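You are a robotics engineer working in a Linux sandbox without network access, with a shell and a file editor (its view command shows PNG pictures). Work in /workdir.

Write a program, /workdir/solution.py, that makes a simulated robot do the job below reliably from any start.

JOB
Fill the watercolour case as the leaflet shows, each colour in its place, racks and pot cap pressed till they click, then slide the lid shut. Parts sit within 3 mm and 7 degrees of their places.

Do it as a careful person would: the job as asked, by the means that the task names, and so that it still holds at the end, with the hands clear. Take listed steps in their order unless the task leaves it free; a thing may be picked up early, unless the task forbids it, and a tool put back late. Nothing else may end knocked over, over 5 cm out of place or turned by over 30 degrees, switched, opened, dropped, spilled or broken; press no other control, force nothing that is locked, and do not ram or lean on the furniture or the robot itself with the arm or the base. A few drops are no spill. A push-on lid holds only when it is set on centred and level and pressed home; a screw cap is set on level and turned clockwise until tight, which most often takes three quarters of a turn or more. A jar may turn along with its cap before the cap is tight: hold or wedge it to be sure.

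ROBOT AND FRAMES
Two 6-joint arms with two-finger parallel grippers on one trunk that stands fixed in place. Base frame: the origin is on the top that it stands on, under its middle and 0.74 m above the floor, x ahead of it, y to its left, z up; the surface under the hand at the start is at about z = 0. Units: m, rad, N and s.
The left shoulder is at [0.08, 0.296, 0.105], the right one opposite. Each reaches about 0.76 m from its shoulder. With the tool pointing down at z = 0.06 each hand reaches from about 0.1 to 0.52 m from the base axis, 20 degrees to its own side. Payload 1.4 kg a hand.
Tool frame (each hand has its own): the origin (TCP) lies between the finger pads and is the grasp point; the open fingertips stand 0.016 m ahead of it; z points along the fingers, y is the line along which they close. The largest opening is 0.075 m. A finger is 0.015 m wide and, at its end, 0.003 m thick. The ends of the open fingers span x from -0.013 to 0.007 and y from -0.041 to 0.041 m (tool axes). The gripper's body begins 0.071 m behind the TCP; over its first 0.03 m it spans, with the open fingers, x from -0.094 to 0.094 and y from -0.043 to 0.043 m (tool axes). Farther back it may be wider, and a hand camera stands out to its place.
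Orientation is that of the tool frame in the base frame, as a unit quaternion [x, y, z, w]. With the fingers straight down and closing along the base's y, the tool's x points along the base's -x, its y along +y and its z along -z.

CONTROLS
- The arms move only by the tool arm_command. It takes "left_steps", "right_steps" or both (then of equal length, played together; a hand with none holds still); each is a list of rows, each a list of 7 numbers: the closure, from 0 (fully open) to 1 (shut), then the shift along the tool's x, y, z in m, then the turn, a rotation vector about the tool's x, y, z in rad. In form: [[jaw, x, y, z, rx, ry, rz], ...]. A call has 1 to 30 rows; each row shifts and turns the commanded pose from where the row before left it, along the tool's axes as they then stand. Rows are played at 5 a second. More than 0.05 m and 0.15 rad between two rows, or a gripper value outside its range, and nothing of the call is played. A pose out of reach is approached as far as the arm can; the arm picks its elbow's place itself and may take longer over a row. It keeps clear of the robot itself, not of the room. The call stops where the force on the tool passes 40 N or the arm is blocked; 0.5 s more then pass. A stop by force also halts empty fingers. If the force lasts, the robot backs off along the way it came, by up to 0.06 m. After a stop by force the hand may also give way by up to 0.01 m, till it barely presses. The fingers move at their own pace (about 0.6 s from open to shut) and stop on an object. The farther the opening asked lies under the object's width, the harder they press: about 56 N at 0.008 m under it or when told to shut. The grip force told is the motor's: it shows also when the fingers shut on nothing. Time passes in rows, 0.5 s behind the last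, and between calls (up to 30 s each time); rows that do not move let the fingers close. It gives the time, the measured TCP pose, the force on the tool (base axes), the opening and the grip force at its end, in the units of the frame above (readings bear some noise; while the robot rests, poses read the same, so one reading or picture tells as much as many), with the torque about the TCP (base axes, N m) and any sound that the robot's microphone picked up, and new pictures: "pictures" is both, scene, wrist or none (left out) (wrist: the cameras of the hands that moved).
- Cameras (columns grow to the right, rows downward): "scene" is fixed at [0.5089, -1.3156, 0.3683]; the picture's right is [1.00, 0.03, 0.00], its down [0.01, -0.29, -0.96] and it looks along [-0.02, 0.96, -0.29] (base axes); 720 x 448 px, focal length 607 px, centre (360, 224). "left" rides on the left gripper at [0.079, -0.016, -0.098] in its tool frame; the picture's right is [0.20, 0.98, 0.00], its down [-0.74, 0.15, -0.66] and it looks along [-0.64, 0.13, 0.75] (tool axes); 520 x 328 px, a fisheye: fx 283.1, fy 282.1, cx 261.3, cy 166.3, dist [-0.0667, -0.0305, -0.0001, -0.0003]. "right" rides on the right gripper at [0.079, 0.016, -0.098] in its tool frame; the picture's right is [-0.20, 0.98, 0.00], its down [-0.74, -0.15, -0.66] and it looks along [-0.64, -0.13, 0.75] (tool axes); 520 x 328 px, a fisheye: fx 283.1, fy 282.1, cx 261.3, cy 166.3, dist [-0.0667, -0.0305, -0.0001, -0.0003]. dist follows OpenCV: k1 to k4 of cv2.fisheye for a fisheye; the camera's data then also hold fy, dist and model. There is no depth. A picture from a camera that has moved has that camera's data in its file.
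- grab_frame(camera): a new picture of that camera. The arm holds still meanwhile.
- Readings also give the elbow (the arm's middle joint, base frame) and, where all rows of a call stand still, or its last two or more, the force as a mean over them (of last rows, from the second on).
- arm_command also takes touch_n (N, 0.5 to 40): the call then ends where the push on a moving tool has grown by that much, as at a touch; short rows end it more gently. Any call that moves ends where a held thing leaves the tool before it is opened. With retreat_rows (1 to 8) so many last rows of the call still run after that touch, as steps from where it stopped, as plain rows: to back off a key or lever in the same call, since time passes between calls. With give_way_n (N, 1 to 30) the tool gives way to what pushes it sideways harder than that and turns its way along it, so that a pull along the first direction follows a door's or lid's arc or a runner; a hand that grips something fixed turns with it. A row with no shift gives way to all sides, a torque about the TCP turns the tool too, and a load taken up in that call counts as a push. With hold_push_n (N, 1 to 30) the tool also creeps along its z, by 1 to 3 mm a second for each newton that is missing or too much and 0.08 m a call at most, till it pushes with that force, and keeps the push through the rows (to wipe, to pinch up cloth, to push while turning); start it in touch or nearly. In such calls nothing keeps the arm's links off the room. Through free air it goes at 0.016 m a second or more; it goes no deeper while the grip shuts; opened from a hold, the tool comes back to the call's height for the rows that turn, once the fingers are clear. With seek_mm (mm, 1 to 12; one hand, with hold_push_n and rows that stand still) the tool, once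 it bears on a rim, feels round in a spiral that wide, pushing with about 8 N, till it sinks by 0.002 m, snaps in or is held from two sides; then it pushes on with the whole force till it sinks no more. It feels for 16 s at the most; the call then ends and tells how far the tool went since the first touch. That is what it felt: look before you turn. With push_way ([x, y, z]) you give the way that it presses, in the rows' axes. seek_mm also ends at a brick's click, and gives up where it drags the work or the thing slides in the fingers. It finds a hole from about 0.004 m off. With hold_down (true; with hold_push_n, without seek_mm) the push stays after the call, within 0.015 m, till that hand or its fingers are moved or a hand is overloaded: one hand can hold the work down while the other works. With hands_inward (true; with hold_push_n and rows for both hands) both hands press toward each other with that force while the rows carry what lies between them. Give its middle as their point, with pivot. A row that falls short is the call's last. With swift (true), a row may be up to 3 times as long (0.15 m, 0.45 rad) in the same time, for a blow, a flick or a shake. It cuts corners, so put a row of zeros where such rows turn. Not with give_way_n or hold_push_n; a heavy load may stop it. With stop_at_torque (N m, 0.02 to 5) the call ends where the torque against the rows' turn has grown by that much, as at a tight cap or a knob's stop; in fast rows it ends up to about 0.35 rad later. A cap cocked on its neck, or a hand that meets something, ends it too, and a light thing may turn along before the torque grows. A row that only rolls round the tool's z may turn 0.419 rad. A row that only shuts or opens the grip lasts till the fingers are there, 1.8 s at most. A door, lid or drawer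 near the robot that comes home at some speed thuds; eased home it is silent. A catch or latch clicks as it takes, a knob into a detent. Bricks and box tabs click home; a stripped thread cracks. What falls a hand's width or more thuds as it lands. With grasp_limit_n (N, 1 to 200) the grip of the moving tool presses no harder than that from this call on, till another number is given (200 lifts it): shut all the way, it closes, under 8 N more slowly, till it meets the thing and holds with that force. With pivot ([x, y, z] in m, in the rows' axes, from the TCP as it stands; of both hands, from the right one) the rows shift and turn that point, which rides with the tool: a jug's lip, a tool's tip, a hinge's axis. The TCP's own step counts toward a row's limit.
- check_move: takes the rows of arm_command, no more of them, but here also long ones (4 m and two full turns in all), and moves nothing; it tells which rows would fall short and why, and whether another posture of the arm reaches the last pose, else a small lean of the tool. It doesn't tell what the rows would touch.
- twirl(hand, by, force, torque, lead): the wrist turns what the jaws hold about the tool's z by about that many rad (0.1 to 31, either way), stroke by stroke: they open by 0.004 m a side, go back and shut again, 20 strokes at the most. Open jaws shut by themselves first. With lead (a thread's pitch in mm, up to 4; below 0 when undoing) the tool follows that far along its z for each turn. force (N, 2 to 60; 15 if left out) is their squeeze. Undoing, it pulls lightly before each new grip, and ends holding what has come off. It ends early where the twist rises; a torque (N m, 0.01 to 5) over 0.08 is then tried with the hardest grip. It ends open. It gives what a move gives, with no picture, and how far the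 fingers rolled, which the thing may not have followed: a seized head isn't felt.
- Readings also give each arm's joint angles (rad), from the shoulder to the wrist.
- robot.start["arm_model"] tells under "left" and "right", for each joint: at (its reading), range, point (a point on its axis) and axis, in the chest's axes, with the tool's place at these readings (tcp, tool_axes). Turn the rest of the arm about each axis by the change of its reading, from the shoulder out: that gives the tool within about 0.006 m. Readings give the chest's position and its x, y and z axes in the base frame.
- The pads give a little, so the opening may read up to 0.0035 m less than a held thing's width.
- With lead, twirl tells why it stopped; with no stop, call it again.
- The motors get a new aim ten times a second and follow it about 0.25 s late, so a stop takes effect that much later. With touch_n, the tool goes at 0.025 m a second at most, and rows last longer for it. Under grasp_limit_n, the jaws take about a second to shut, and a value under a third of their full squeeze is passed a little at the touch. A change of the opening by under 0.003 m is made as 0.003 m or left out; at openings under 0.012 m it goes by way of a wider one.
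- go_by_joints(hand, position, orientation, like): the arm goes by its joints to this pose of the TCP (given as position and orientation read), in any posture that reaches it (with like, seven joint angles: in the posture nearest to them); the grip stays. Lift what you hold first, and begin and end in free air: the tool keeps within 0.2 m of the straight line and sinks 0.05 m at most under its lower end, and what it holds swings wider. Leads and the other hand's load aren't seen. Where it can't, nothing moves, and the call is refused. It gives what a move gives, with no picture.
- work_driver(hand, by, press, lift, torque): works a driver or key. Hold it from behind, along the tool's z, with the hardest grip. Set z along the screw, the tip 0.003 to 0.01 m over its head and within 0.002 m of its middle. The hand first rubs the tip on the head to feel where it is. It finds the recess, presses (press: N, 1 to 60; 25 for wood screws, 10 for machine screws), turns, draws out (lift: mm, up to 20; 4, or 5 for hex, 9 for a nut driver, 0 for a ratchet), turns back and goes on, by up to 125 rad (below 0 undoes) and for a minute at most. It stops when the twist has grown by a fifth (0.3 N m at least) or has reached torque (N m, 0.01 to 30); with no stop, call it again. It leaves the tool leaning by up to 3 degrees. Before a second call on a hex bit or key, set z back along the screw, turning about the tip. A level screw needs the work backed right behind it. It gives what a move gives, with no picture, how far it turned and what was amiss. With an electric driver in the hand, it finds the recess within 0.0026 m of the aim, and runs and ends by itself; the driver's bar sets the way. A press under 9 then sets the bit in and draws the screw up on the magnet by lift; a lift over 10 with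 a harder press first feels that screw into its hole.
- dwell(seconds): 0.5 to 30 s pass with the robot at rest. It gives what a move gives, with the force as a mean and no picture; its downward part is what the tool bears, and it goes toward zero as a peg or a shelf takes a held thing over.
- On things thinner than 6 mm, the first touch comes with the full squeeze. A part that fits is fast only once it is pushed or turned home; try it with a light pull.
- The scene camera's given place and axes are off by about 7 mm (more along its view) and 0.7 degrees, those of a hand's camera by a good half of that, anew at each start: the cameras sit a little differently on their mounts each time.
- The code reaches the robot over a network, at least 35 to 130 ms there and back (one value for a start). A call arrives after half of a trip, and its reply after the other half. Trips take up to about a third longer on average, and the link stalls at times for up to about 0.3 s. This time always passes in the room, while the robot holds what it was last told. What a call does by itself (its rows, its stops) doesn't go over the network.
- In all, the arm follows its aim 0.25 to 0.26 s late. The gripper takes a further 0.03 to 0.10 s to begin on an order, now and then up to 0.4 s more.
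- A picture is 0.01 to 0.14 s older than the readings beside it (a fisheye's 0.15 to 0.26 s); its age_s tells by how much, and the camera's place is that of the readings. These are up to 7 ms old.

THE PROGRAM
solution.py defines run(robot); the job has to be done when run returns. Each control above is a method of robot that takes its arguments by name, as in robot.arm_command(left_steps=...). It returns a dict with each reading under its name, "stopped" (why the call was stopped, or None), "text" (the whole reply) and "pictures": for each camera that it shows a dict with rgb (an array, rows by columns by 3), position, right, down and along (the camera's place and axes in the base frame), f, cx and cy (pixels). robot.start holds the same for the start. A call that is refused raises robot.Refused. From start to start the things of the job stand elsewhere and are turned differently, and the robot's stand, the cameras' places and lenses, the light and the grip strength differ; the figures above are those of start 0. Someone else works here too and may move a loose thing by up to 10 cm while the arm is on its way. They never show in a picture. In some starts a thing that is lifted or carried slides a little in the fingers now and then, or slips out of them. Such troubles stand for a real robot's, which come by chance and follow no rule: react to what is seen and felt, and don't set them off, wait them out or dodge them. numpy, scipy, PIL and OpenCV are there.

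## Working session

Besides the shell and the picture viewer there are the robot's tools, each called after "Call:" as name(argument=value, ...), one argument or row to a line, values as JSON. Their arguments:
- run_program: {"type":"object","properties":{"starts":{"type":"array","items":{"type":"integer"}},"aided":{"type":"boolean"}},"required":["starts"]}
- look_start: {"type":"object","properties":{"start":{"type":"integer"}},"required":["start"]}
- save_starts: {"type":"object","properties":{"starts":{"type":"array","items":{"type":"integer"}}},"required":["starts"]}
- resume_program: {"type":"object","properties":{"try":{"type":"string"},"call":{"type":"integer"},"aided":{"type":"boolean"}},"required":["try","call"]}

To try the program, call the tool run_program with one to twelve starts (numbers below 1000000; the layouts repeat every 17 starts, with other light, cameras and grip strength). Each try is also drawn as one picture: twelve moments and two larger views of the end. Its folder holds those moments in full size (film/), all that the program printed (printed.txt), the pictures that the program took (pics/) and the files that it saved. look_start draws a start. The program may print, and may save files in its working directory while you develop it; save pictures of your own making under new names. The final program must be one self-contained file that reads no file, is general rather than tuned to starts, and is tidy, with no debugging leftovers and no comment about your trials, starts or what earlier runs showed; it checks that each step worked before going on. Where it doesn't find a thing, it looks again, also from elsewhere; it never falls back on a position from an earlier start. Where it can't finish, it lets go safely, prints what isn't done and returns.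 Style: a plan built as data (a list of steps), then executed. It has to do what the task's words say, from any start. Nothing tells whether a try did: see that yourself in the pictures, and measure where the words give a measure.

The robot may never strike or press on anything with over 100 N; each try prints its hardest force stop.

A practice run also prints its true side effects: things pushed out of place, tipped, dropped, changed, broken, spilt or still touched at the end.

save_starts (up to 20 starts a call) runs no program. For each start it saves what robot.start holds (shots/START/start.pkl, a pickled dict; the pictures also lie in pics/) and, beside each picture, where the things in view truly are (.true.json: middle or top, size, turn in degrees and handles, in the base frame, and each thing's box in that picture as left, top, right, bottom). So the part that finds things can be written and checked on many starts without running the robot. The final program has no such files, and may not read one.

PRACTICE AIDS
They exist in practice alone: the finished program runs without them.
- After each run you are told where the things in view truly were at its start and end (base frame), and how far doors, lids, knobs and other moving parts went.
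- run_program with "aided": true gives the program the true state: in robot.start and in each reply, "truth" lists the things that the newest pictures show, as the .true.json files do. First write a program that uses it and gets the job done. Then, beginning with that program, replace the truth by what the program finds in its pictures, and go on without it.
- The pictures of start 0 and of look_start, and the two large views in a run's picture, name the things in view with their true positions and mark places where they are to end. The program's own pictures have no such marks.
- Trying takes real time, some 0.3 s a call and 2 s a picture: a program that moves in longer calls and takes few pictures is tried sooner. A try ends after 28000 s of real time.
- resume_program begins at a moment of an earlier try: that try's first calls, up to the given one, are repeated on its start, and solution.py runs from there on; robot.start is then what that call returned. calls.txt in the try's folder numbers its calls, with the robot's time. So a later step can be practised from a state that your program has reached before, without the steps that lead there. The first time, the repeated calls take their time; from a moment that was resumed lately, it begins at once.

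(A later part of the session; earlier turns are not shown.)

```bash
cd /workdir && cat src/k_worker.py src/l_plan.py x15.py
```

```text
# ---------------------------------------------------------------- handling

GRIP_FORCES = {"pan": 30, "rack": 40, "well": 20, "pot": 20, "cap": 20, "brush": 25, "lid": 56}
IN_HAND_DOUBT = np.diag([0.0015, 0.0007, 0.0015, 0.01, 0.05, 0.01]) ** 2
NUDGE_HEIGHT = 0.030
TIP = MM * np.array([[-6, 0, 16], [7, 0, 16]])


@dataclass
class Step:
    name: str
    kind: Kind
    way: str                # the Worker's method that leads the part in
    seat: tuple             # in the case, in mm
    rim: float = 0.0        # how far over the seat the edge lies that the part has to pass, in mm
    colour: str = None
    click: tuple = None     # where on the part to press it home, in mm

    @property
    def T(self):
        return pose(MM * np.array(self.seat))


def entries(step):
    """The ways to lead a part into its seat with one corner first, each as poses in the case, and what each is worth.

    The tilted part comes down beside its place till it touches, sweeps level till its low corner
    meets the seat's corner, and sinks. The last pose is the one that the corner then has.
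    """
    kind, dip = step.kind, min(step.rim + 0.3, 3.8)
    ways, worths = [], []
    for angle, offset in zip(*combinations(np.arange(8) * np.pi / 4 if kind.round else np.arange(1, 8, 2) * np.pi / 4, (-4.5, -2))):
        side = np.array([np.cos(angle), np.sin(angle), 0])
        corner = kind.half * (side if kind.round else np.round(side))
        drop = np.cross(UP, corner / kind.half ** 2) * MM * dip * (1 if kind.round else 0.54)
        along = side * (-1 if kind is CAP_KIND else 1)
        stations = ((offset, 22, 1), (offset, 4, 1), (offset, -dip - 2, 1), (2, -dip - 2, 1), (5, -dip - 3.5, 1),
                    (4, -dip - 5, 1), (1, -dip - 4.5, 0), (0, -dip, 1))
        ways.append([step.T @ pose(corner + MM * (a * along + (step.rim + z) * UP)) @ rot(lean * drop) @ pose(-corner)
                     for a, z, lean in stations])
        worths.append(-0.0008 * offset)
    return np.array(ways), np.array(worths)


def close_fit(view, kind, wire, T, doubt, reaches, **options):
    """A fit in one close picture, which tells a small part's distance only roughly."""
    ray = np.r_[unit(apply(T, kind.middle) - view.eye), 0, 0, 0]
    noise = np.outer(ray, ray) * (0.00003 / kind.half.max()) ** 2
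    found = fit(view, wire, T, doubt + noise, reaches, paint_at(view, kind, T), **options)
    found.T = nudge(T, doubt @ np.linalg.solve(doubt + noise, between(T, found.T)))
    return found


class Worker:
    def __init__(self, robot):
        self.robot, self.arms = robot, [Arm(robot, "left"), Arm(robot, "right")]
        self.room, self.hands, self.busy = None, [], None

    def survey(self):
        view = View(self.robot.start["pictures"]["scene"])
        view.balance(grey_gain(view.rgb, ~view.blocked))
        view.blocked |= view.cover_balls(np.vstack([arm.balls() for arm in self.arms] + [MAST_BALLS]))
        bench = find_bench(view)
        room = self.room = Room(self.arms, bench)
        points = bench_points(room)

        def away(arm):
            return norm(arm.root[:2] - apply(bench, (-0.25, 0, 0))[:2])

        main, second = sorted(self.arms, key=away)
        for arm in self.arms:
            arm.sync()
        self.hands, self.busy = [main], second
        self.use(main)
        views = scan(room, main, points, 5, (0, FULL_GAP, 0.03))
        if away(second) < 0.6:
            self.hands.append(second)
            self.use(second)
            own, others = (norm(points[:, :2] - arm.root[:2]) for arm in (second, main))
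            views += scan(room, second, points[own < np.clip(others + 0.15, 0.35, away(second) + 0.05)], 14, (0, FULL_GAP, 0.03))
        calibrate(room, views)
        hulls = [apply(room.case.T, MM * box_corners(*upright(CASE_LENGTH, CASE_WIDTH, CASE_HEIGHT))),
                 apply(room.leaflet, MM * leaflet_corners())]
        find_parts(room, [view.without(hulls) for view in views], points)

    def use(self, arm):
        if self.busy is not arm:
            self.room.travel(self.busy, self.room.parked(self.busy))
            self.busy = arm

    def go(self, arm, tool):
        """Travel to a pose of the tool and take a picture there."""
        self.use(arm)
        self.room.travel(arm, inverse(arm.root, tool), still=2)
        return self.room.look(arm)

    def spot(self, part, view, reach=0.01, height=0.0015):
        """Fit a part that should lie at rest in a picture; height is the doubt in that."""
        kind, room = part.kind, self.room
        view = view.without([apply(other.T, other.kind.corners) for other in room.parts
                             if other is not part and other.seat is not None and other.kind is PAN_KIND])
        size = kind.half.max()
        T = sweep(view, kind.wire, part.T, reach, 0 if kind.round and part.T[2, 2] > 0.9 else reach / 3 / size / DEG, size)
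        guesses = [T]
        for grow in (0.003, -0.003) * (reach > 0.005):
            rest = room.settled(kind, levelled(T), grow)
            if all(norm(between(guess, rest)[3:]) > 0.08 for guess in guesses):
                guesses.append(rest)
        fits = [close_fit(view, kind, kind.wire, guess, np.diag([0.003, 0.003, height, lean, lean, 0.05]) ** 2, (6, 4, 2.5))
                for guess in guesses for lean in [0.004 + 0.1 * norm(between(guess, levelled(guess))[3:])]]
        found = max(fits, key=lambda found: found.score + 0.03 * (found is fits[0]))
        note("spot", part.kind.name, part.colour, ["%.2f" % f.score for f in fits], between(part.T, found.T))
        if found.score < 0.4:
            raise Trouble(f"the {part.kind.name} is not where it was")
        part.T = found.T

    def spot_held(self, arm, view):
        kind, T, turn = arm.held.kind, view.tool @ arm.hold, both_parts(view.tool)
        found = close_fit(view, kind, kind.upper_wire, T, turn @ IN_HAND_DOUBT @ turn.T, (12, 8, 5, 3, 2),
                          blocked=view.off_lens if kind is PAN_KIND else None,
                          hidden=lambda points, eye: behind(*(apply(inv(self.room.case.T), p) for p in (points, eye)), CASE_WALLS[:4]))
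        note("held score %.2f n %d" % (found.score, found.count), between(arm.hold, inv(view.tool) @ found.T))
        arm.hold, arm.held.T = inv(view.tool) @ found.T, found.T

    def spot_case(self, view):
        """The case's pose as a picture has it."""
        room = self.room
        racks = [part for part in room.parts if part.kind is RACK_KIND and part.seat is not None]
        view = view.without([apply(part.T, part.kind.corners) for part in room.parts if part not in racks and part.kind is not LID_KIND])

        def wire(eye, up):
            tops = np.vstack([RACK_TOP[:0]] + [RACK_TOP + np.r_[rack.seat[:3, 3], 0, 0, 0, 0] for rack in racks])
            return np.vstack([case_wire(eye), tops[~behind(tops[:, :3], eye, CASE_WALLS)]])

        found = max((fit(view, wire, T, (0.003, 0.003, 0.003, 0.01, 0.01, 0.02), (6, 4, 2.5))
                     for T in (room.case.T, sweep(view, wire, room.case.T, 0.01, 3, 0.1))), key=lambda found: found.score)
        note("case score %.2f n %d" % (found.score, found.count), between(room.case.T, found.T))
        if found.score < 0.5:
            raise Trouble("the case is not where it was")
        room.put_case(found.T)
        return found.T

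    def feel(self, arm, part, grasp):
        """Touch the ground on both sides of a part, which tells its height better than pictures; False if it is too low."""
        room, tips = self.room, np.vstack([TIP + (0, side * (grasp.opening / 2 + 0.001), 0) for side in (1, -1)])

        def heights(tool):
            return np.array([(apply(tool, tips)[:, 2] - room.ground(apply(tool, tips), grow=grow)).min() for grow in (0.003, -0.003)])

        wanted, rest = part.T @ grasp.T, room.settled(part.kind, levelled(part.T))
        error = part.middle[2] - apply(rest, part.kind.middle)[2]
        if abs(error) > 0.007 or heights(wanted)[1] - error > 0.016:
            return False
        arm.glide(hover(wanted, 0.012), wanted, shift(z=error - heights(wanted)[1] - 0.006) @ wanted, still=2)
        felt = min(heights(arm.tool), key=lambda height: abs(height - error))
        note("feel: seen %.1f felt" % (error / MM), heights(arm.tool) / MM, arm.force)
        if abs(felt - error) < 0.005:
            ray = unit(part.middle - apply(hover(wanted), arm.mount[:3, 3]))
            part.T = pose((felt - error) * ray / ray[2]) @ part.T
        return True

    def take(self, part, move):
        arm, grasp = move.arm, move.grasp
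        arm.opening, part.T = grasp.opening, move.start
        self.spot(part, self.go(arm, hover(part.T @ grasp.T)))
        felt = self.feel(arm, part, grasp)
        if not felt:
            arm.glide(hover(part.T @ grasp.T, 0.012), part.T @ grasp.T, still=2)
        self.spot(part, self.room.look(arm), 0.004, 0.0004 if felt else 0.0015)
        wanted = part.T @ grasp.T
        for attempt in range(7):
            miss = apply(inv(wanted) @ arm.tool, PAD) - PAD
            note("miss", between(np.eye(4), inv(wanted) @ arm.tool))
            if np.all(np.abs(miss) < np.array([0.002, 0.003, 0.001]) * (1 + attempt / 5)):
                break
            arm.glide(*[hover(wanted, 0.01)] * (attempt > 0), wanted, pace=0.008)
        else:
            raise Trouble(f"the hand did not get to the {part.kind.name}")
        arm.grip(0, grasp_limit_n=GRIP_FORCES[part.kind.name])
        miss = apply(inv(wanted) @ arm.tool, PAD) - PAD
        note("gap %.1f" % (arm.gap / MM), arm.reply[arm.name + "_grip_force"], miss / MM)
        if not -0.005 < arm.gap - grasp.width < 0.003:
            raise Trouble(f"the {part.kind.name} was not gripped")
        arm.held, arm.hold = part, pose(-miss * (1, 0, 1)) @ inv(grasp.shut)
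        arm.glide(hover(arm.tool), pace=0.02)

    def let_go(self, arm, opening):
        arm.push(0 * UP, still=1)
        arm.held.T, arm.held = arm.tool @ arm.hold, None
        arm.grip(opening)

    def draw_back(self, arm):
        arm.glide(hover(arm.tool, 0.015), hover(arm.tool), still=2)
        return self.room.look(arm)

    def put(self, part, move):
        arm = move.arm
        self.spot_held(arm, self.go(arm, hover(move.end @ inv(arm.hold))))
        wanted = move.end @ inv(arm.hold)
        arm.glide(hover(wanted, 0.012), shift(z=-0.002) @ wanted, pace=0.008)
        note("put", between(wanted, arm.tool))
        self.let_go(arm, move.grasp.opening)
        part.T = level(part.T @ inv(move.end) @ level(move.end)) @ inv(level(move.end)) @ move.end
        self.spot(part, self.draw_back(arm))

    def tilt_in(self, arm, step, move, view):
        """Lead a rack or pan into its seat with one corner first."""
        room, part = self.room, arm.held
        equal = inv(room.case.T @ step.T) @ move.end
        for _ in range(4):
            self.spot_held(arm, view)
            case = self.spot_case(view)
            ways, worths = entries(step)
            ways = case @ ways @ equal @ inv(arm.hold)
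            load = np.c_[apply(arm.hold, part.kind.rim), np.zeros(len(part.kind.rim))]
            boxes = [box for box in room.boxes([part]) if (box[0][2, 3] + MM * box[2][2]) > MM * (step.seat[2] + step.rim + 1.5)]
            q = inverse(arm.root, ways)
            gaps = [room.clearance(arm, q[:, [0, 1, 2, -1]], arm.gap, None, boxes).min(1) + 0.002,
                    room.low_gap(placed(ways[:, :3], load), boxes).min(1) - 0.0015]
            gaps = np.where(arm.slack(q).min(1) > 0, np.min(gaps, 0), -1)
            best = (np.minimum(gaps, 0.004) + 0.1 * gaps + worths).argmax()
            note("ways", best, (gaps / MM).round(1).tolist())
            way = ways[best, :-1]
            arm.glide(*way[:2], still=0)
            arm.glide(way[2], pace=0.006)
            arm.glide(*shift(z=between(way[2], arm.tool)[2] + 0.0003) @ way[3:5], pace=0.005)
            arm.glide(*way[5:], pace=0.008, still=2)
            view = room.look(arm)
            self.spot_held(arm, view)
            off = between(np.eye(4), inv(self.spot_case(view) @ step.T) @ view.tool @ arm.hold @ inv(equal))
            note("OFF", off, arm.force)
            if norm(off[:2]) < 0.0025 and off[2] < MM * max(step.rim - 2, 2):
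                return self.let_go(arm, move.grasp.width + 0.011)
            arm.glide(hover(arm.tool), still=2)
            view = room.look(arm)
        raise Trouble(f"the {step.name} would not go in")

    def nudge_in(self, arm, step, move, view):
        """Set a round part down a little beside its seat, where it tips in, and sweep it home with one finger."""
        room, opening = self.room, move.grasp.width + 0.008
        self.spot_held(arm, view)
        case = self.spot_case(view)
        tool = case @ inv(room.case.T) @ move.end @ inv(move.grasp.shut)
        bottom = tool @ arm.hold
        lowest = np.r_[bottom[:2, 3], apply(bottom, step.kind.rim)[:, 2].min()]
        down = pose(apply(case @ step.T, MM * step.rim * UP) - lowest) @ tool
        level_with = shift(z=apply(case, NUDGE_HEIGHT * UP)[2] - apply(down, TIP)[:, 2].min()) @ down
        sweeps = np.array([[pose(a * sign * tool[:3, 1]) @ T for a, T in ((-0.003, down), (-0.003, level_with), (0.0085, level_with))]
                           for sign in (1, -1)])
        boxes = room.boxes([arm.held] + [part for part in room.parts if part.kind is POT_KIND and step.kind is CAP_KIND])
        gaps = room.clearance(arm, inverse(arm.root, sweeps), opening, None, boxes).min(1)
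        note("sweeps", gaps / MM)
        down, start, end = sweeps[gaps.argmax()]
        arm.glide(hover(down, 0.025), shift(z=0.008) @ down, shift(z=-0.003) @ down, pace=0.008, still=2)
        note("down", between(down, arm.tool), truth(step.kind.name, np.array(step.seat) + step.kind.middle / MM))
        self.let_go(arm, opening)
        note("open", truth(step.kind.name, np.array(step.seat) + step.kind.middle / MM))
        arm.glide(start, end, shift(z=0.003) @ level_with, pace=0.005)

    def lay_in(self, arm, step, move, view):
        """Lower the brush past the end wall, line it up over its forks and let it drop in."""
        equal, forks = inv(self.room.case.T @ step.T) @ move.end, MM * np.array([[-69, 0, 0], [68, 0, 0]])
        seat = self.spot_case(view) @ step.T
        arm.glide(*(seat @ shift(0.006, 0, z) @ equal @ inv(arm.hold) for z in (0.033, 0.015)), still=2)
        for attempt in range(8):
            view = self.room.look(arm)
            seat = self.spot_case(view) @ step.T
            arm.glide(*(seat @ shift(x, 0, z) @ equal @ inv(arm.hold) for x, z in ((0.003, 0.012), (0, 0.006), (-0.002, 0.001))), pace=0.006, still=2)
            off = apply(inv(seat) @ arm.tool @ arm.hold @ inv(equal), forks) - forks
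            note("lay", off / MM, truth("brush", step.seat), arm.force)
            if np.abs(off[:, 1]).max() < 0.0015 + 0.0002 * attempt:
                break
            arm.glide(shift(z=0.01) @ arm.tool, still=2)
        arm.glide(seat @ shift(-0.009, 0, 0.001) @ equal @ inv(arm.hold), pace=0.006)
        self.let_go(arm, move.grasp.width + 0.008)

    def drag_case(self, path):
        """Take the case by a wall and drag it as far along a path as the arm can."""
        room = self.room
        count, arm, grasp = case_grasp(room, self.hands, path)
        note("drag case", count, len(path), arm.name)
        arm.opening = grasp.opening
        self.spot_case(self.go(arm, hover(room.case.T @ grasp.T)))
        arm.glide(hover(room.case.T @ grasp.T, 0.025), room.case.T @ grasp.T)
        arm.grip(0, grasp_limit_n=56)
        note("gap %.1f" % (arm.gap / MM))
        hold = inv(arm.tool) @ room.case.T
        arm.glide(*path[1:count] @ inv(hold), pace=0.015)
        arm.push(0 * UP, still=1)
        room.put_case(arm.tool @ hold)
        arm.grip(grasp.opening)
        self.spot_case(self.draw_back(arm))

    def insert(self, part, move, step):
        arm, room = move.arm, self.room
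        equal = inv(room.case.T @ step.T) @ move.end
        getattr(self, step.way)(arm, step, move, self.go(arm, hover(move.end @ inv(arm.hold))))
        view = self.draw_back(arm)
        case = self.spot_case(view)
        part.T = case @ step.T @ equal
        found = close_fit(view, part.kind, part.kind.upper_wire, part.T, np.diag([0.002, 0.002, 0.001, 0.05, 0.05, 0.05]) ** 2, (6, 4, 2.5))
        note("SEATED %.2f" % found.score, between(np.eye(4), inv(case @ step.T) @ found.T @ inv(equal)), truth(part.kind.name, np.array(step.seat) + part.kind.middle / MM))
        part.seat = step.T @ equal
        if step.click:
            self.press(arm, apply(case @ step.T, MM * np.array(step.click)))
            note("PRESSED", truth(part.kind.name, np.array(step.seat) + part.kind.middle / MM))

    def press(self, arm, point):
        """Press on a point with the shut fingers till it clicks."""
        arm.grip(0)
        tips = apply(arm.tool, TIP)
        lowest = np.average(tips, 0, np.exp((tips[:, 2].min() - tips[:, 2]) / 0.002))
        touch = pose(point - lowest) @ arm.tool
        arm.glide(hover(touch, 0.012), shift(z=-0.001) @ touch)
        heard = []
        for force in (6, 12, 17, 22, 28):
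            arm.push(-force * UP, pace=0.01, still=2)
            note("press", force, between(touch, arm.tool), arm.force)
            heard.append(arm.reply.get("heard"))
            if "snap" in heard:
                break
        arm.glide(hover(touch), still=2)

    def install(self, step):
        room = self.room
        part = min((part for part in room.parts if part.kind is step.kind and part.seat is None and part.colour == step.colour),
                   key=lambda part: norm(part.middle - apply(room.case.T, step.T[:3, 3])))
        while part.seat is None:
            beneath = [other for other in room.parts if other.seat is not None and other.kind in (RACK_KIND, POT_KIND)
                       and norm((other.seat - step.T)[:2, 3]) < other.kind.half.max()]
            move = first_move(room, self.hands, part, room.case.T @ step.T, beneath)
            if move is None:
                raise Trouble(f"the {step.name} is out of reach")
            note("==", step.name, move.arm.name, move.last)
            self.take(part, move)
            if move.last:
                self.insert(part, move, step)
            else:
                self.put(part, move)


# ---------------------------------------------------------------- the job, in the leaflet's order

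PLAN = [
    *(Step("rack", RACK_KIND, "tilt_in", (*seat, 11), 2, click=(CELL_PITCH / 2, 0, RACK[2])) for seat in RACK_SEATS),
    *(Step(colour + " pan", PAN_KIND, "tilt_in", (RACK_SEATS[k // 5][0] + CELL_PITCH * (k % 5 - 2), RACK_SEATS[k // 5][1], 14), 7, colour)
      for k, colour in enumerate(PAINTS)),
    *(Step("well", WELL_KIND, "nudge_in", (*seat, 12.4), 6) for seat in WELL_SEATS),
    Step("pot", POT_KIND, "nudge_in", (*POT_SEAT, 12.4), 6),
    Step("cap", CAP_KIND, "nudge_in", (*POT_SEAT, 29.4), 7, click=(0, 0, CAP[1])),
    Step("brush", BRUSH_KIND, "lay_in", (-41.3, 0, 31), 4),
]
RESUME = ('039', 'placed')
def lidoff(arm, case):
    T = inv(case) @ arm.tool @ arm.hold @ shift(-MM * LID[0])
    if T[0, 0] < 0: T = inv(case) @ arm.tool @ arm.hold @ rot_z(np.pi) @ shift(-MM * LID[0])
    return between(shift(0, 0, MM * GROOVE[0]), T)
def experiment(w):
    global QUIET
    QUIET = True
    room = w.room; L, arm = room.arms
    L.opening = 0
    room.travel(L, np.array([-1.5219, -0.9531,  2.8492,  0.7058,  1.1912,  1.6915]), still=2)
    room.look(L); w.busy = arm
    lid = pick(w, 'lid')
    grasp = [g for g in across((0, 0, 12), (0, 0, 1), 14, (-15,), rot_z(np.pi))][0]
    starts = [lid.T @ S for S in lid.kind.symmetry]
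    slack = [arm.slack(inverse(arm.root, T @ grasp.T)) for T in starts]
    w.take(lid, Move(arm, grasp, starts[np.argmax(slack)], None, True))
    w.spot_held(arm, room.look(arm))
    w.go(arm, room.case.T @ lid_at(140, 0, 40) @ inv(arm.hold))
    checkpoint(w, 'lid')
    for trial in range(2):
        arm.glide(room.case.T @ lid_at(20, 0, 30) @ inv(arm.hold), pace=0.025, still=2)
        view = room.look(arm); w.spot_held(arm, view); case = w.spot_case(view)
        def to(*stations, **k):
            arm.glide(*(case @ lid_at(*s) @ inv(arm.hold) for s in stations), **k)
            note('at', stations[-1][:3], lidoff(arm, case), arm.force, truth('lid'))
        to((140, 0, 30), (140, 0, 3, NOSE_UP), (133, 0, 3, NOSE_UP), still=2); room.look(L)
        to((125, 0, 3, NOSE_UP), pace=0.005, still=2); room.look(L)
        to((121, 0, -3, NOSE_UP), pace=0.003, still=2); room.look(L)
        to((115, 0, -2, NOSE_UP / 3), pace=0.003, still=2); room.look(L)
        to((105, 0, 0, 0), pace=0.005, still=2); room.look(L)
        to((145, 0, 0), (145, 0, 30))
```

```bash
cd /workdir && cat vw.py t38.py dl.py && cat runs/040*/notes.txt | tail -32 && ls runs/040*/ runs/040*/pics | head -60
```

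```text
# vw.py RUN [-s scale] [-c cols] [-z half] [-n] calls... : logged views with overlays -> pics/a.png
from dbg import *
KN={k.name:k for k in KINDS}
def rundir(r): return r if '/' in str(r) else sorted(glob.glob('/workdir/runs/%s*'%r))[0]
def views_of(r):
    L=pickle.load(open(rundir(r)+'/log.pkl','rb'));out={}
    for e in L['views']:
        v=View(dict(rgb=e['rgb'],f=e['focal'][0],fy=e['focal'][1],cx=e['centre'][0],cy=e['centre'][1],dist=e['dist'],position=e['T'][:3,3],right=e['T'][:3,0],down=e['T'][:3,1],along=e['T'][:3,2]))
        v.balance(e['gain']);v.blocked=np.unpackbits(e['blocked'])[:v.blocked.size].reshape(v.blocked.shape)>0;v.tool,v.gap,v.e=e['tool'],e['gap'],e;out[e['call']]=v
    return out,L['log']
def crop(im,v,p,half,sc):
    u,r=(v.project(p)*sc).astype(int);h=int(half*sc);u=np.clip(u,h,im.shape[1]-h);r=np.clip(r,min(h,im.shape[0]//2),im.shape[0]-min(h,im.shape[0]//2))
    return im[max(r-h,0):r+h,u-h:u+h]
if __name__=='__main__':
    import argparse
    ap=argparse.ArgumentParser();ap.add_argument('run');ap.add_argument('calls',nargs='*',type=int);ap.add_argument('-s',type=float,default=1);ap.add_argument('-c',type=int,default=2);ap.add_argument('-z',type=int,default=0);ap.add_argument('-n',action='store_true')
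    a=ap.parse_intermixed_args();V,_=views_of(a.run);print(list(V));ims=[]
    for c in a.calls or V:
        v=V[c];im=canvas(v,a.s,.8)
        if not a.n:
            for k,T,col in v.e['parts']:
                if k!=v.e['held'] or norm(T[:3,3]-(v.tool@v.e['hold'])[:3,3])>.2: overlay(im,v,KN[k].wire,T,a.s)
            if v.e['held']: overlay(im,v,KN[v.e['held']].wire,v.tool@v.e['hold'],a.s,(255,0,255))
            overlay(im,v,case_wire,v.e['case'],a.s,(0,255,255))
        if a.z: im=crop(im,v,apply(v.tool,(0,0,.016)),a.z,a.s).copy()
        cv2.putText(im,str(c),(4,16),0,.55,(0,255,255),2);ims.append(im)
    sheet(ims,a.c)
import pickle,sys,glob,numpy as np
from lib import *
np.set_printoptions(precision=1,suppress=True)
L=pickle.load(open(glob.glob('runs/%s*/log.pkl'%sys.argv[1])[0],'rb'))['log']
names=sys.argv[2].split(',')
lo=int(sys.argv[3]) if len(sys.argv)>3 else 0
hi=int(sys.argv[4]) if len(sys.argv)>4 else 99999
C=None
for c,n,k,r in L:
    T=r.get('truth')
    if not T: continue
    for t in T:
        if t['name']=='watercolour case': C=flat(*t['centre'][:2],t['yaw']*DEG); cs=t
    if C is None or c<lo or c>hi: continue
    out=[]
    for t in T:
        if any(x in t['name'] for x in names):
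            out.append('%s %s y%.1f t%s'%(t['name'],apply(inv(C),np.array(t['centre']))/MM,wrap(t['yaw']-cs['yaw'],180),t['tilt']))
    print(c,'case',np.array(cs['centre'])/MM,cs['yaw'],cs['tilt'],'|',' | '.join(out))
# load a checkpoint offline
from vw import *
import lib,types
def loadck(run,name):
    class U(pickle.Unpickler):
        def persistent_load(s,n): return None if n=='SPY' else getattr(lib,n)
    return U(open(rundir(run)+'/ck_%s.pkl'%name,'rb')).load()[1]
def mm(x): return '[%.1f %.1f %.1f | %.1f %.1f %.1f]'%(*(x[:3]/MM),*(x[3:]/DEG))
lib.note=lambda *a:print(*[mm(x) if isinstance(x,np.ndarray) and x.shape==(6,) else x for x in a])
435 spot lid None ['0.91'] [-1.0 -5.0 2.2 | 0.4 -0.6 2.5]
436 feel: seen 3.0 felt [14.4 14.4] [ 2.3  0.2 13.5]
437 spot lid None ['0.90'] [0.5 -1.8 -1.5 | -0.1 0.0 -0.3]
437 miss [0.0 2.0 2.9 | 0.3 -0.2 -0.2]
438 miss [-0.1 -0.3 -0.7 | 0.1 -0.0 0.1]
439 gap 13.4 58.9 [-0.2 -0.3 -1. ]
441 held score 0.87 n 192 [-2.2 0.0 -1.2 | -0.1 -0.2 -0.1]
443 CHECKPOINT lid
445 held score 0.93 n 173 [-1.7 -0.1 0.3 | -0.1 -0.0 0.1]
445 case score 0.52 n 205 [0.2 1.1 -0.9 | -0.7 0.3 0.5]
446 at (133, 0, 3) [137.1 -2.2 -4.4 | -0.0 3.7 -0.1] [-0.8 -3.4 -2.6] T(260.4 1.2 39.0 y0 t3)
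448 at (125, 0, 3) [130.3 -1.3 -3.8 | -0.3 4.0 0.0] [-1.4 -3.3 -3.5] T(253.0 2.7 38.0 y0 t3)
450 at (121, 0, -3) [129.2 -2.8 -11.9 | -0.8 3.2 -0.3] [-0.8 -4.3 -2. ] T(251.6 -0.7 32.0 y0 t3)
452 at (115, 0, -2) [128.3 -4.2 -13.4 | -0.9 -0.9 -0.1] [-1.9 -5.3 -2.1] T(250.9 -1.9 40.0 y0 t2)
454 at (105, 0, 0) [128.5 -4.6 -16.4 | -1.0 -4.8 -0.1] [-2.  -5.8 -2.7] T(249.9 -2.1 45.0 y0 t6)
456 at (145, 0, 30) [147.3 -0.6 26.6 | -0.1 -0.6 0.1] [-0.1  0.3 -3.7] T(268.5 1.9 78.0 y0 t1)
458 held score 0.95 n 173 [0.1 -0.2 -0.1 | -0.2 -0.0 0.1]
458 case score 0.62 n 187 [1.0 -2.4 4.4 | 0.4 -0.1 -0.3]
459 at (133, 0, 3) [137.3 -3.6 -3.8 | -0.1 3.6 0.0] [-0.3 -2.9 -2.9] T(262.8 -0.4 40.0 y0 t4)
461 at (125, 0, 3) [130.3 -0.1 -1.9 | -0.1 3.9 -0.1] [-2.2 -3.4 -3.1] T(256.1 2.3 41.0 y0 t4)
463 at (121, 0, -3) [126.8 -1.3 -9.1 | -0.3 3.6 0.0] [-1.  -4.  -2.5] T(252.4 0.5 35.0 y0 t4)
465 at (115, 0, -2) [125.8 -3.0 -11.2 | -0.5 -0.6 0.1] [-1.8 -4.6 -1.7] T(251.6 -0.7 42.0 y0 t0)
467 at (105, 0, 0) [125.8 -4.5 -13.7 | -0.9 -4.3 0.1] [-1.6 -6.7 -1.8] T(250.9 -1.9 47.0 y0 t4)
469 at (145, 0, 30) [147.2 0.1 26.3 | -0.2 -0.6 -0.1] [-1.4 -0.3 -3.5] T(271.6 1.5 79.0 y0 t0)
runs/040_start9/:
calls.txt
ck_lid.pkl
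film
film.png
log.pkl
notes.txt
pics
printed.txt
solution.py

runs/040_start9/pics:
491_left.json
491_left.png
495_left.json
495_left.png
497_right.json
497_right.png
499_right.json
499_right.png
503_right.json
503_right.png
505_right.json
505_right.png
507_right.json
507_right.png
509_left.json
509_left.png
511_left.json
511_left.png
513_left.json
513_left.png
515_left.json
515_left.png
517_left.json
517_left.png
520_right.json
520_right.png
523_left.json
523_left.png
525_left.json
525_left.png
527_left.json
527_left.png
529_left.json
529_left.png
531_left.json
531_left.png
```

```bash
cd /workdir && python vw.py 040 445 447 -s 1.6 -c 1 -n && cat runs/040*/printed.txt | tail -5; python - <<'E'
import pickle,glob
L=pickle.load(open(glob.glob('/workdir/runs/040*/log.pkl')[0],'rb'))['log']
for c,n,k,r in L:
    for t in r.get('truth') or []:
        if 'lid' in t['name'] or 'case' in t['name']: print(c,t)
    if c>437: break
E
```

```text
[433, 435, 437, 441, 443, 445, 447, 449, 451, 453, 455, 458, 460, 462, 464, 466, 468]
431 {'name': 'watercolour case', 'centre': [0.251, 0.219, 0.026], 'size': [0.256, 0.15, 0.051], 'yaw': -102.0, 'tilt': 0, 'foot_top_z': [0.0, 0.051]}
431 {'name': 'sliding lid', 'centre': [0.433, -0.033, 0.025], 'size': [0.247, 0.137, 0.021], 'yaw': 91.0, 'tilt': 0, 'foot_top_z': [0.014, 0.035]}
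432 {'name': 'watercolour case', 'centre': [0.251, 0.219, 0.026], 'size': [0.256, 0.15, 0.051], 'yaw': -102.0, 'tilt': 0, 'foot_top_z': [0.0, 0.051]}
432 {'name': 'sliding lid', 'centre': [0.433, -0.033, 0.025], 'size': [0.247, 0.137, 0.021], 'yaw': 91.0, 'tilt': 0, 'foot_top_z': [0.014, 0.035]}
433 {'name': 'watercolour case', 'centre': [0.251, 0.219, 0.026], 'size': [0.256, 0.15, 0.051], 'yaw': -102.0, 'tilt': 0, 'foot_top_z': [0.0, 0.051]}
433 {'name': 'sliding lid', 'centre': [0.433, -0.033, 0.025], 'size': [0.247, 0.137, 0.021], 'yaw': 91.0, 'tilt': 0, 'foot_top_z': [0.014, 0.035]}
434 {'name': 'watercolour case', 'centre': [0.251, 0.219, 0.026], 'size': [0.256, 0.15, 0.051], 'yaw': -102.0, 'tilt': 0, 'foot_top_z': [0.0, 0.051]}
434 {'name': 'sliding lid', 'centre': [0.433, -0.033, 0.025], 'size': [0.247, 0.137, 0.021], 'yaw': 91.0, 'tilt': 0, 'foot_top_z': [0.014, 0.035]}
435 {'name': 'watercolour case', 'centre': [0.251, 0.219, 0.026], 'size': [0.256, 0.15, 0.051], 'yaw': -102.0, 'tilt': 0, 'foot_top_z': [0.0, 0.051]}
435 {'name': 'sliding lid', 'centre': [0.433, -0.033, 0.025], 'size': [0.247, 0.137, 0.021], 'yaw': 91.0, 'tilt': 0, 'foot_top_z': [0.014, 0.035]}
436 {'name': 'watercolour case', 'centre': [0.251, 0.219, 0.026], 'size': [0.256, 0.15, 0.051], 'yaw': -102.0, 'tilt': 0, 'foot_top_z': [0.0, 0.051]}
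436 {'name': 'sliding lid', 'centre': [0.433, -0.033, 0.024], 'size': [0.247, 0.137, 0.021], 'yaw': 91.0, 'tilt': 0, 'foot_top_z': [0.014, 0.035]}
437 {'name': 'watercolour case', 'centre': [0.251, 0.219, 0.026], 'size': [0.256, 0.15, 0.051], 'yaw': -102.0, 'tilt': 0, 'foot_top_z': [0.0, 0.051]}
437 {'name': 'sliding lid', 'centre': [0.433, -0.033, 0.024], 'size': [0.247, 0.137, 0.021], 'yaw': 91.0, 'tilt': 0, 'foot_top_z': [0.014, 0.035]}
438 {'name': 'watercolour case', 'centre': [0.251, 0.219, 0.026], 'size': [0.256, 0.15, 0.051], 'yaw': -102.0, 'tilt': 0, 'foot_top_z': [0.0, 0.051]}
438 {'name': 'sliding lid', 'centre': [0.433, -0.033, 0.025], 'size': [0.247, 0.137, 0.021], 'yaw': 91.0, 'tilt': 0, 'foot_top_z': [0.014, 0.035]}
```

View /workdir/pics/a.png

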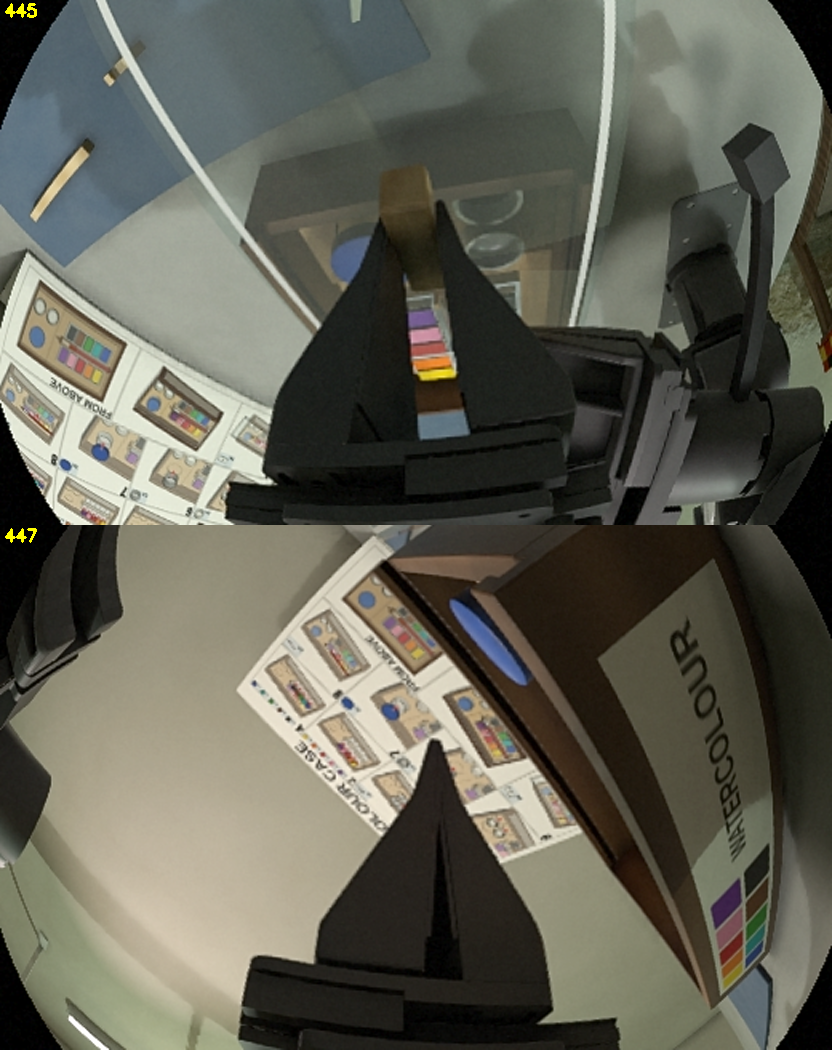

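```bash
cd /workdir && python - <<'E'
import re
p='src/d_arm.py'; s=open(p).read()
s=s.replace('''def droop(q):
    """How far the arm's weight takes a motor past its aim."""
    return np.r_[0, levers(q) * (0.014, 0.005, 0.02), 0, 0]


''','')
s=s.replace('''    def slack(self, q):''','''    def strain(self, q, point, force):
        """How far the motors must be aimed past their angles for a point of the tool to exert a force."""
        return jacobian(self.root, q, apply(forward(self.root, q), point))[:3].T @ force / STIFFNESS

    def droop(self, q):
        """How far the weight of the arm and of what it holds takes the motors past their aim."""
        load = 0 if self.held is None else self.strain(q, self.hold[:3, 3], self.held.kind.weight * UP)
        return np.r_[0, levers(q) * (0.014, 0.005, 0.02), 0, 0] - load

    def slack(self, q):''')
s=s.replace('''    def follow(self, path, pace=0.04, still=1, **options):
        """Lead the links through a list of angles, aiming ahead of them by the friction and the play."""
        aims, last, play = [], self.q, self.way
        lead = np.clip((self.aim + droop(last) - self.motor) / friction(last), -0.7, 0.7)''','''    def follow(self, path, pace=0.04, still=1, force=0 * UP, point=PAD, **options):
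        """Lead the links through a list of angles, aiming ahead by the friction, the play and a force to bear on with."""
        aims, last, play = [], self.q, self.way
        lead = np.clip((self.aim + self.droop(last) - self.motor) / friction(last), -0.7, 0.7)''')
s=s.replace("friction(q) * lead - droop(q))","friction(q) * lead - self.droop(q)\n                        + self.strain(q, point, force))")
s=s.replace('''        strain = jacobian(self.root, self.q, apply(self.tool, point))[:3].T @ force / STIFFNESS
        self.play([self.motor - droop(self.q)''','''        strain = self.strain(self.q, point, force)
        self.play([self.motor - self.droop(self.q)''')
open(p,'w').write(s)
p='src/f_parts.py'; s=open(p).read()
s=s.replace("patch=None, propped=0):","patch=None, propped=0, weight=0.0):")
s=s.replace("        self.round = len","        self.weight = weight        # in N, where it matters\n        self.round = len")
s=s.replace("rot_z(HALF_TURN), propped=7)","rot_z(HALF_TURN), propped=7, weight=2.6)")
open(p,'w').write(s)
E
cat > x16.py <<'E'
RESUME = ('040', 'lid')
def lidoff(arm, case):
    return between(shift(0, 0, MM * GROOVE[0]), inv(case) @ arm.tool @ arm.hold @ shift(-MM * LID[0]))
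def experiment(w):
    global QUIET
    QUIET = True
    room = w.room; L, arm = room.arms
    if (inv(room.case.T) @ arm.tool @ arm.hold)[0, 0] < 0: arm.hold = arm.hold @ rot_z(np.pi)
    case = room.case.T
    arm.glide(case @ lid_at(142, 0, 12) @ inv(arm.hold), still=2)
    view = room.look(arm); w.spot_held(arm, view)
    nose = apply(arm.hold, (-MM * LID[0], 0, 0))
    def to(*stations, **k):
        arm.glide(*(case @ lid_at(*s) @ inv(arm.hold) for s in stations), point=nose, **k)
        note('at', stations[-1][:3], lidoff(arm, case), arm.force, truth('lid'))
        return lidoff(arm, case)
    P = 3 * DEG
    for dy in (0, -1.5, -3, 1.5, 3, -4.5):
        to((142, dy, 8, P), (136, dy, 5, P), pace=0.008, still=2)
        to((128, dy, 4, P), pace=0.004, still=2, force=-1.0 * case[:3, 0])
        for z in (2, 0, -2):
            off = to((128, dy, z, P), pace=0.001, still=2, force=-2.5 * case[:3, 0])
        room.look(L)
        to((145, dy, 0, P), still=1)
E
./build.sh dev.py x16.py
```

```text
(no output)
```

Call:
resume_program(
  try="040_start9",
  call=443,
  aided=true,
)

```text
start 9: the program ran to its end; ended at 988 s after 49 calls; force stops 0; side effects: paints lid is still touched; picture: runs/041_start9/film.png
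truly, at the start (base frame, m): watercolour case middle [0.352, 0.247, 0.026], turned 31.0 degrees; paint pan middle [0.197, 0.564, 0.012], turned -104.0 degrees; paint pan middle [0.349, 0.553, 0.013], turned 13.0 degrees; paint pan middle [0.203, 0.408, 0.013], turned 91.0 degrees; paint pan middle [0.376, 0.617, 0.013], turned -70.0 degrees; paint pan middle [0.272, 0.468, 0.013], turned -49.0 degrees; paint pan middle [0.508, 0.417, 0.013], turned -50.0 degrees; paint pan middle [0.204, 0.655, 0.013], turned -19.0 degrees; paint pan middle [0.453, 0.657, 0.013], turned -177.0 degrees; paint pan middle [0.132, 0.432, 0.007], turned -85.0 degrees; paint pan middle [0.407, 0.492, 0.013], turned -74.0 degrees; mixing well middle [0.254, -0.013, 0.015], turned 78.0 degrees; mixing well middle [0.117, -0.051, 0.009], turned 151.0 degrees; rinsing pot middle [0.131, -0.177, 0.012], turned 52.0 degrees; travel brush middle [0.307, -0.071, 0.018], turned -90.0 degrees; sliding lid middle [0.433, -0.031, 0.025], turned 89.0 degrees
truly, at the end (base frame, m): watercolour case middle [0.251, 0.219, 0.026], turned -102.0 degrees; paint pan middle [0.29, 0.279, 0.021], turned -102.0 degrees; paint pan middle [0.285, 0.255, 0.021], turned -102.0 degrees; paint pan middle [0.28, 0.232, 0.021], turned 78.0 degrees; paint pan middle [0.275, 0.208, 0.021], turned 78.0 degrees; travel brush middle [0.259, 0.256, 0.031], turned -102.0 degrees; sliding lid middle [0.195, -0.044, 0.045], turned 78.0 degrees; pan rack middle [0.286, 0.255, 0.015], turned -102.0 degrees; pot cap middle [0.261, 0.132, 0.035], turned 0.0 degrees; parts board middle [0.355, -0.07, 0.01], turned -90.0 degrees; parts board middle [0.355, 0.53, 0.003], turned -90.0 degrees; leaflet middle [0.635, 0.23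, 0.133], turned -90.0 degrees
```

```bash
cd /workdir && cat runs/041*/notes.txt
```

```text
445 held score 0.92 n 194 [-1.4 0.2 0.4 | 0.4 0.0 -0.0]
446 at (136, 0, 5) [135.1 -1.6 6.5 | 0.1 3.1 0.2] [-1.3 -2.6 -2.6] T(259.5 1.0 49.0 y0 t3)
447 at (128, 0, 4) [119.0 1.8 13.5 | 0.5 5.3 0.1] [-1.2 -3.4 -2.3] T(243.0 1.6 51.0 y0 t5)
448 at (128, 0, 2) [113.9 2.0 16.5 | 0.6 6.4 0.2] [ 0.5  0.3 -0.1] T(236.9 1.3 51.0 y0 t7)
449 at (128, 0, 0) [110.7 3.1 17.6 | 0.9 7.2 0.2] [ 0.5 -0.3  0.3] T(233.8 1.6 50.0 y0 t7)
451 at (128, 0, -2) [109.3 3.5 16.1 | 1.0 7.5 0.2] [0.1 0.7 0. ] T(232.6 2.4 48.0 y0 t8)
453 at (145, 0, 0) [142.7 4.7 5.8 | 0.3 3.9 -0.2] [ 0.6  3.4 -1.1] T(267.1 3.6 46.0 y0 t4)
454 at (136, -1.5, 5) [134.8 1.3 9.6 | 0.2 3.8 -0.0] [-1.4 -3.1 -2.1] T(259.5 1.0 50.0 y0 t4)
455 at (128, -1.5, 4) [123.6 1.5 13.1 | 0.4 4.9 0.0] [-1.1 -2.8 -2.7] T(247.1 1.4 51.0 y0 t5)
456 at (128, -1.5, 2) [116.8 0.5 15.3 | 0.7 6.0 0.3] [-0.2 -1.   0.2] T(241.0 1.1 51.0 y0 t6)
457 at (128, -1.5, 0) [112.2 2.1 16.7 | 1.0 6.9 0.3] [ 0.3 -0.5 -0.1] T(235.7 2.1 51.0 y0 t7)
459 at (128, -1.5, -2) [108.5 3.3 18.2 | 1.2 7.7 0.3] [1.8 0.4 0.7] T(232.4 3.4 50.0 y0 t8)
461 at (145, -1.5, 0) [141.9 1.5 5.8 | 0.4 3.9 -0.0] [ 0.9  4.  -0.8] T(266.5 1.4 46.0 y0 t4)
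462 at (136, -3, 5) [135.1 -1.0 9.1 | 0.2 3.8 0.3] [-1.2 -4.3 -2.9] T(260.7 0.2 49.0 y0 t4)
463 at (128, -3, 4) [122.9 -1.0 13.6 | 0.3 4.9 0.2] [-1.8 -2.2 -2.4] T(246.5 -0.8 52.0 y0 t5)
464 at (128, -3, 2) [116.4 -0.8 17.1 | 0.7 6.2 0.4] [ 0.2 -1.   0. ] T(240.3 -0.0 53.0 y0 t6)
465 at (128, -3, 0) [112.2 0.5 18.6 | 1.0 7.1 0.4] [-0.2 -0.5 -0.5] T(235.9 1.1 52.0 y0 t7)
467 at (128, -3, -2) [109.8 1.5 17.5 | 1.1 7.4 0.3] [ 0.3 -0.4 -0.5] T(233.8 1.6 50.0 y0 t7)
469 at (145, -3, 0) [141.8 1.1 7.1 | 0.4 3.9 -0.1] [ 1.5  3.9 -1.3] T(266.5 1.4 47.0 y0 t4)
470 at (136, 1.5, 5) [134.7 3.6 10.6 | 0.3 3.7 -0.1] [-1.4 -3.6 -2.9] T(260.6 5.3 51.0 y-1 t3)
471 at (128, 1.5, 4) [121.5 6.1 14.2 | 0.7 5.2 -0.0] [-1.9 -2.4 -2. ] T(245.1 6.1 52.0 y0 t5)
472 at (128, 1.5, 2) [115.8 5.8 15.7 | 1.0 6.1 0.2] [ 0.1 -1.1  0.4] T(239.8 7.0 51.0 y0 t6)
473 at (128, 1.5, 0) [111.8 7.3 17.9 | 1.3 7.0 0.1] [-0.2 -0.6 -0.5] T(235.7 7.2 52.0 y0 t7)
475 at (128, 1.5, -2) [109.5 8.1 16.7 | 1.4 7.5 0.1] [0.6 0.3 0.1] T(233.5 7.7 49.0 y0 t8)
477 at (145, 1.5, 0) [143.4 5.4 5.7 | 0.4 4.2 0.0] [ 1.2  3.5 -0.9] T(267.9 4.8 45.0 y0 t4)
478 at (136, 3, 5) [135.4 5.2 8.4 | 0.2 3.9 0.1] [-1.4 -3.2 -2.4] T(260.6 5.3 49.0 y0 t4)
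479 at (128, 3, 4) [126.9 3.8 10.1 | 0.0 4.1 0.1] [-2.  -3.6 -2.9] T(251.6 4.4 50.0 y0 t4)
481 at (128, 3, 2) [126.9 4.0 8.3 | -0.2 3.9 -0.3] [ 0.6 -2.2  2. ] T(251.6 4.4 49.0 y-1 t4)
482 at (128, 3, 0) [126.5 4.0 7.3 | -0.1 4.0 -0.3] [-0.6 -2.4  2.3] T(251.6 4.4 47.0 y-1 t4)
483 at (128, 3, -2) [126.4 4.8 3.7 | 0.0 3.9 -0.3] [-1.  -3.8  2.7] T(251.4 5.4 44.0 y-1 t4)
485 at (145, 3, 0) [143.0 7.7 4.6 | 0.6 3.9 0.0] [ 0.6  2.8 -0.2] T(268.2 7.9 45.0 y0 t4)
486 at (136, -4.5, 5) [135.0 -1.5 6.8 | 0.2 3.5 0.1] [-1.4 -3.7 -3.2] T(259.9 -1.0 48.0 y0 t3)
487 at (128, -4.5, 4) [128.4 -0.5 6.7 | 0.2 3.5 0.1] [-2.6 -5.1 -2.3] T(252.4 0.5 48.0 y0 t4)
488 at (128, -4.5, 2) [127.6 -0.9 6.9 | 0.2 3.7 0.1] [-0.2 -3.   0.3] T(252.4 0.5 48.0 y0 t4)
489 at (128, -4.5, 0) [122.4 0.8 5.5 | 0.3 4.5 -0.3] [ 0.1 -1.7 -1.1] T(247.3 0.4 44.0 y-1 t4)
490 at (128, -4.5, -2) [121.2 0.1 5.1 | 0.4 4.7 -0.2] [ 1.1  0.6 -0.2] T(245.4 0.0 44.0 y-1 t5)
492 at (145, -4.5, 0) [143.7 -0.2 5.3 | 0.6 4.1 -0.1] [0.9 2.5 0.2] T(268.9 -0.1 45.0 y0 t4)
```

```bash
cd /workdir && python - <<'E'
import pickle,glob
L=pickle.load(open(glob.glob('/workdir/runs/041*/log.pkl')[0],'rb'))['log']
for c,n,k,r in L:
    if c in (446,447,479,483,487,488,489,490):
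      for t in r.get('truth') or []:
        if 'lid' in t['name'] or 'case' in t['name']: print(c,t['centre'],t['yaw'],t['tilt'],t['foot_top_z'],t['size'])
E
python vw.py 041 484 491 -s 2 -c 1 -n
```

```text
446 [0.251, 0.219, 0.026] -102.0 0 [0.0, 0.051] [0.256, 0.15, 0.051]
446 [0.198, -0.035, 0.049] 78.0 3 [0.031, 0.067] [0.247, 0.137, 0.021]
447 [0.251, 0.219, 0.026] -102.0 0 [0.0, 0.051] [0.256, 0.15, 0.051]
447 [0.202, -0.019, 0.051] 78.0 5 [0.029, 0.073] [0.247, 0.137, 0.021]
479 [0.251, 0.219, 0.026] -102.0 0 [0.0, 0.051] [0.256, 0.15, 0.051]
479 [0.203, -0.028, 0.05] 78.0 4 [0.031, 0.069] [0.247, 0.137, 0.021]
483 [0.251, 0.219, 0.026] -102.0 0 [0.0, 0.051] [0.256, 0.15, 0.051]
483 [0.204, -0.028, 0.044] 77.0 4 [0.025, 0.063] [0.247, 0.137, 0.021]
487 [0.251, 0.219, 0.026] -102.0 0 [0.0, 0.051] [0.256, 0.15, 0.051]
487 [0.199, -0.028, 0.048] 78.0 4 [0.029, 0.066] [0.247, 0.137, 0.021]
488 [0.251, 0.219, 0.026] -102.0 0 [0.0, 0.051] [0.256, 0.15, 0.051]
488 [0.199, -0.028, 0.048] 78.0 4 [0.029, 0.066] [0.247, 0.137, 0.021]
489 [0.251, 0.219, 0.026] -102.0 0 [0.0, 0.051] [0.256, 0.15, 0.051]
489 [0.2, -0.023, 0.044] 77.0 4 [0.024, 0.064] [0.247, 0.137, 0.021]
490 [0.251, 0.219, 0.026] -102.0 0 [0.0, 0.051] [0.256, 0.15, 0.051]
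490 [0.2, -0.021, 0.044] 77.0 5 [0.023, 0.064] [0.247, 0.137, 0.021]
[445, 452, 460, 468, 476, 484, 491]
```

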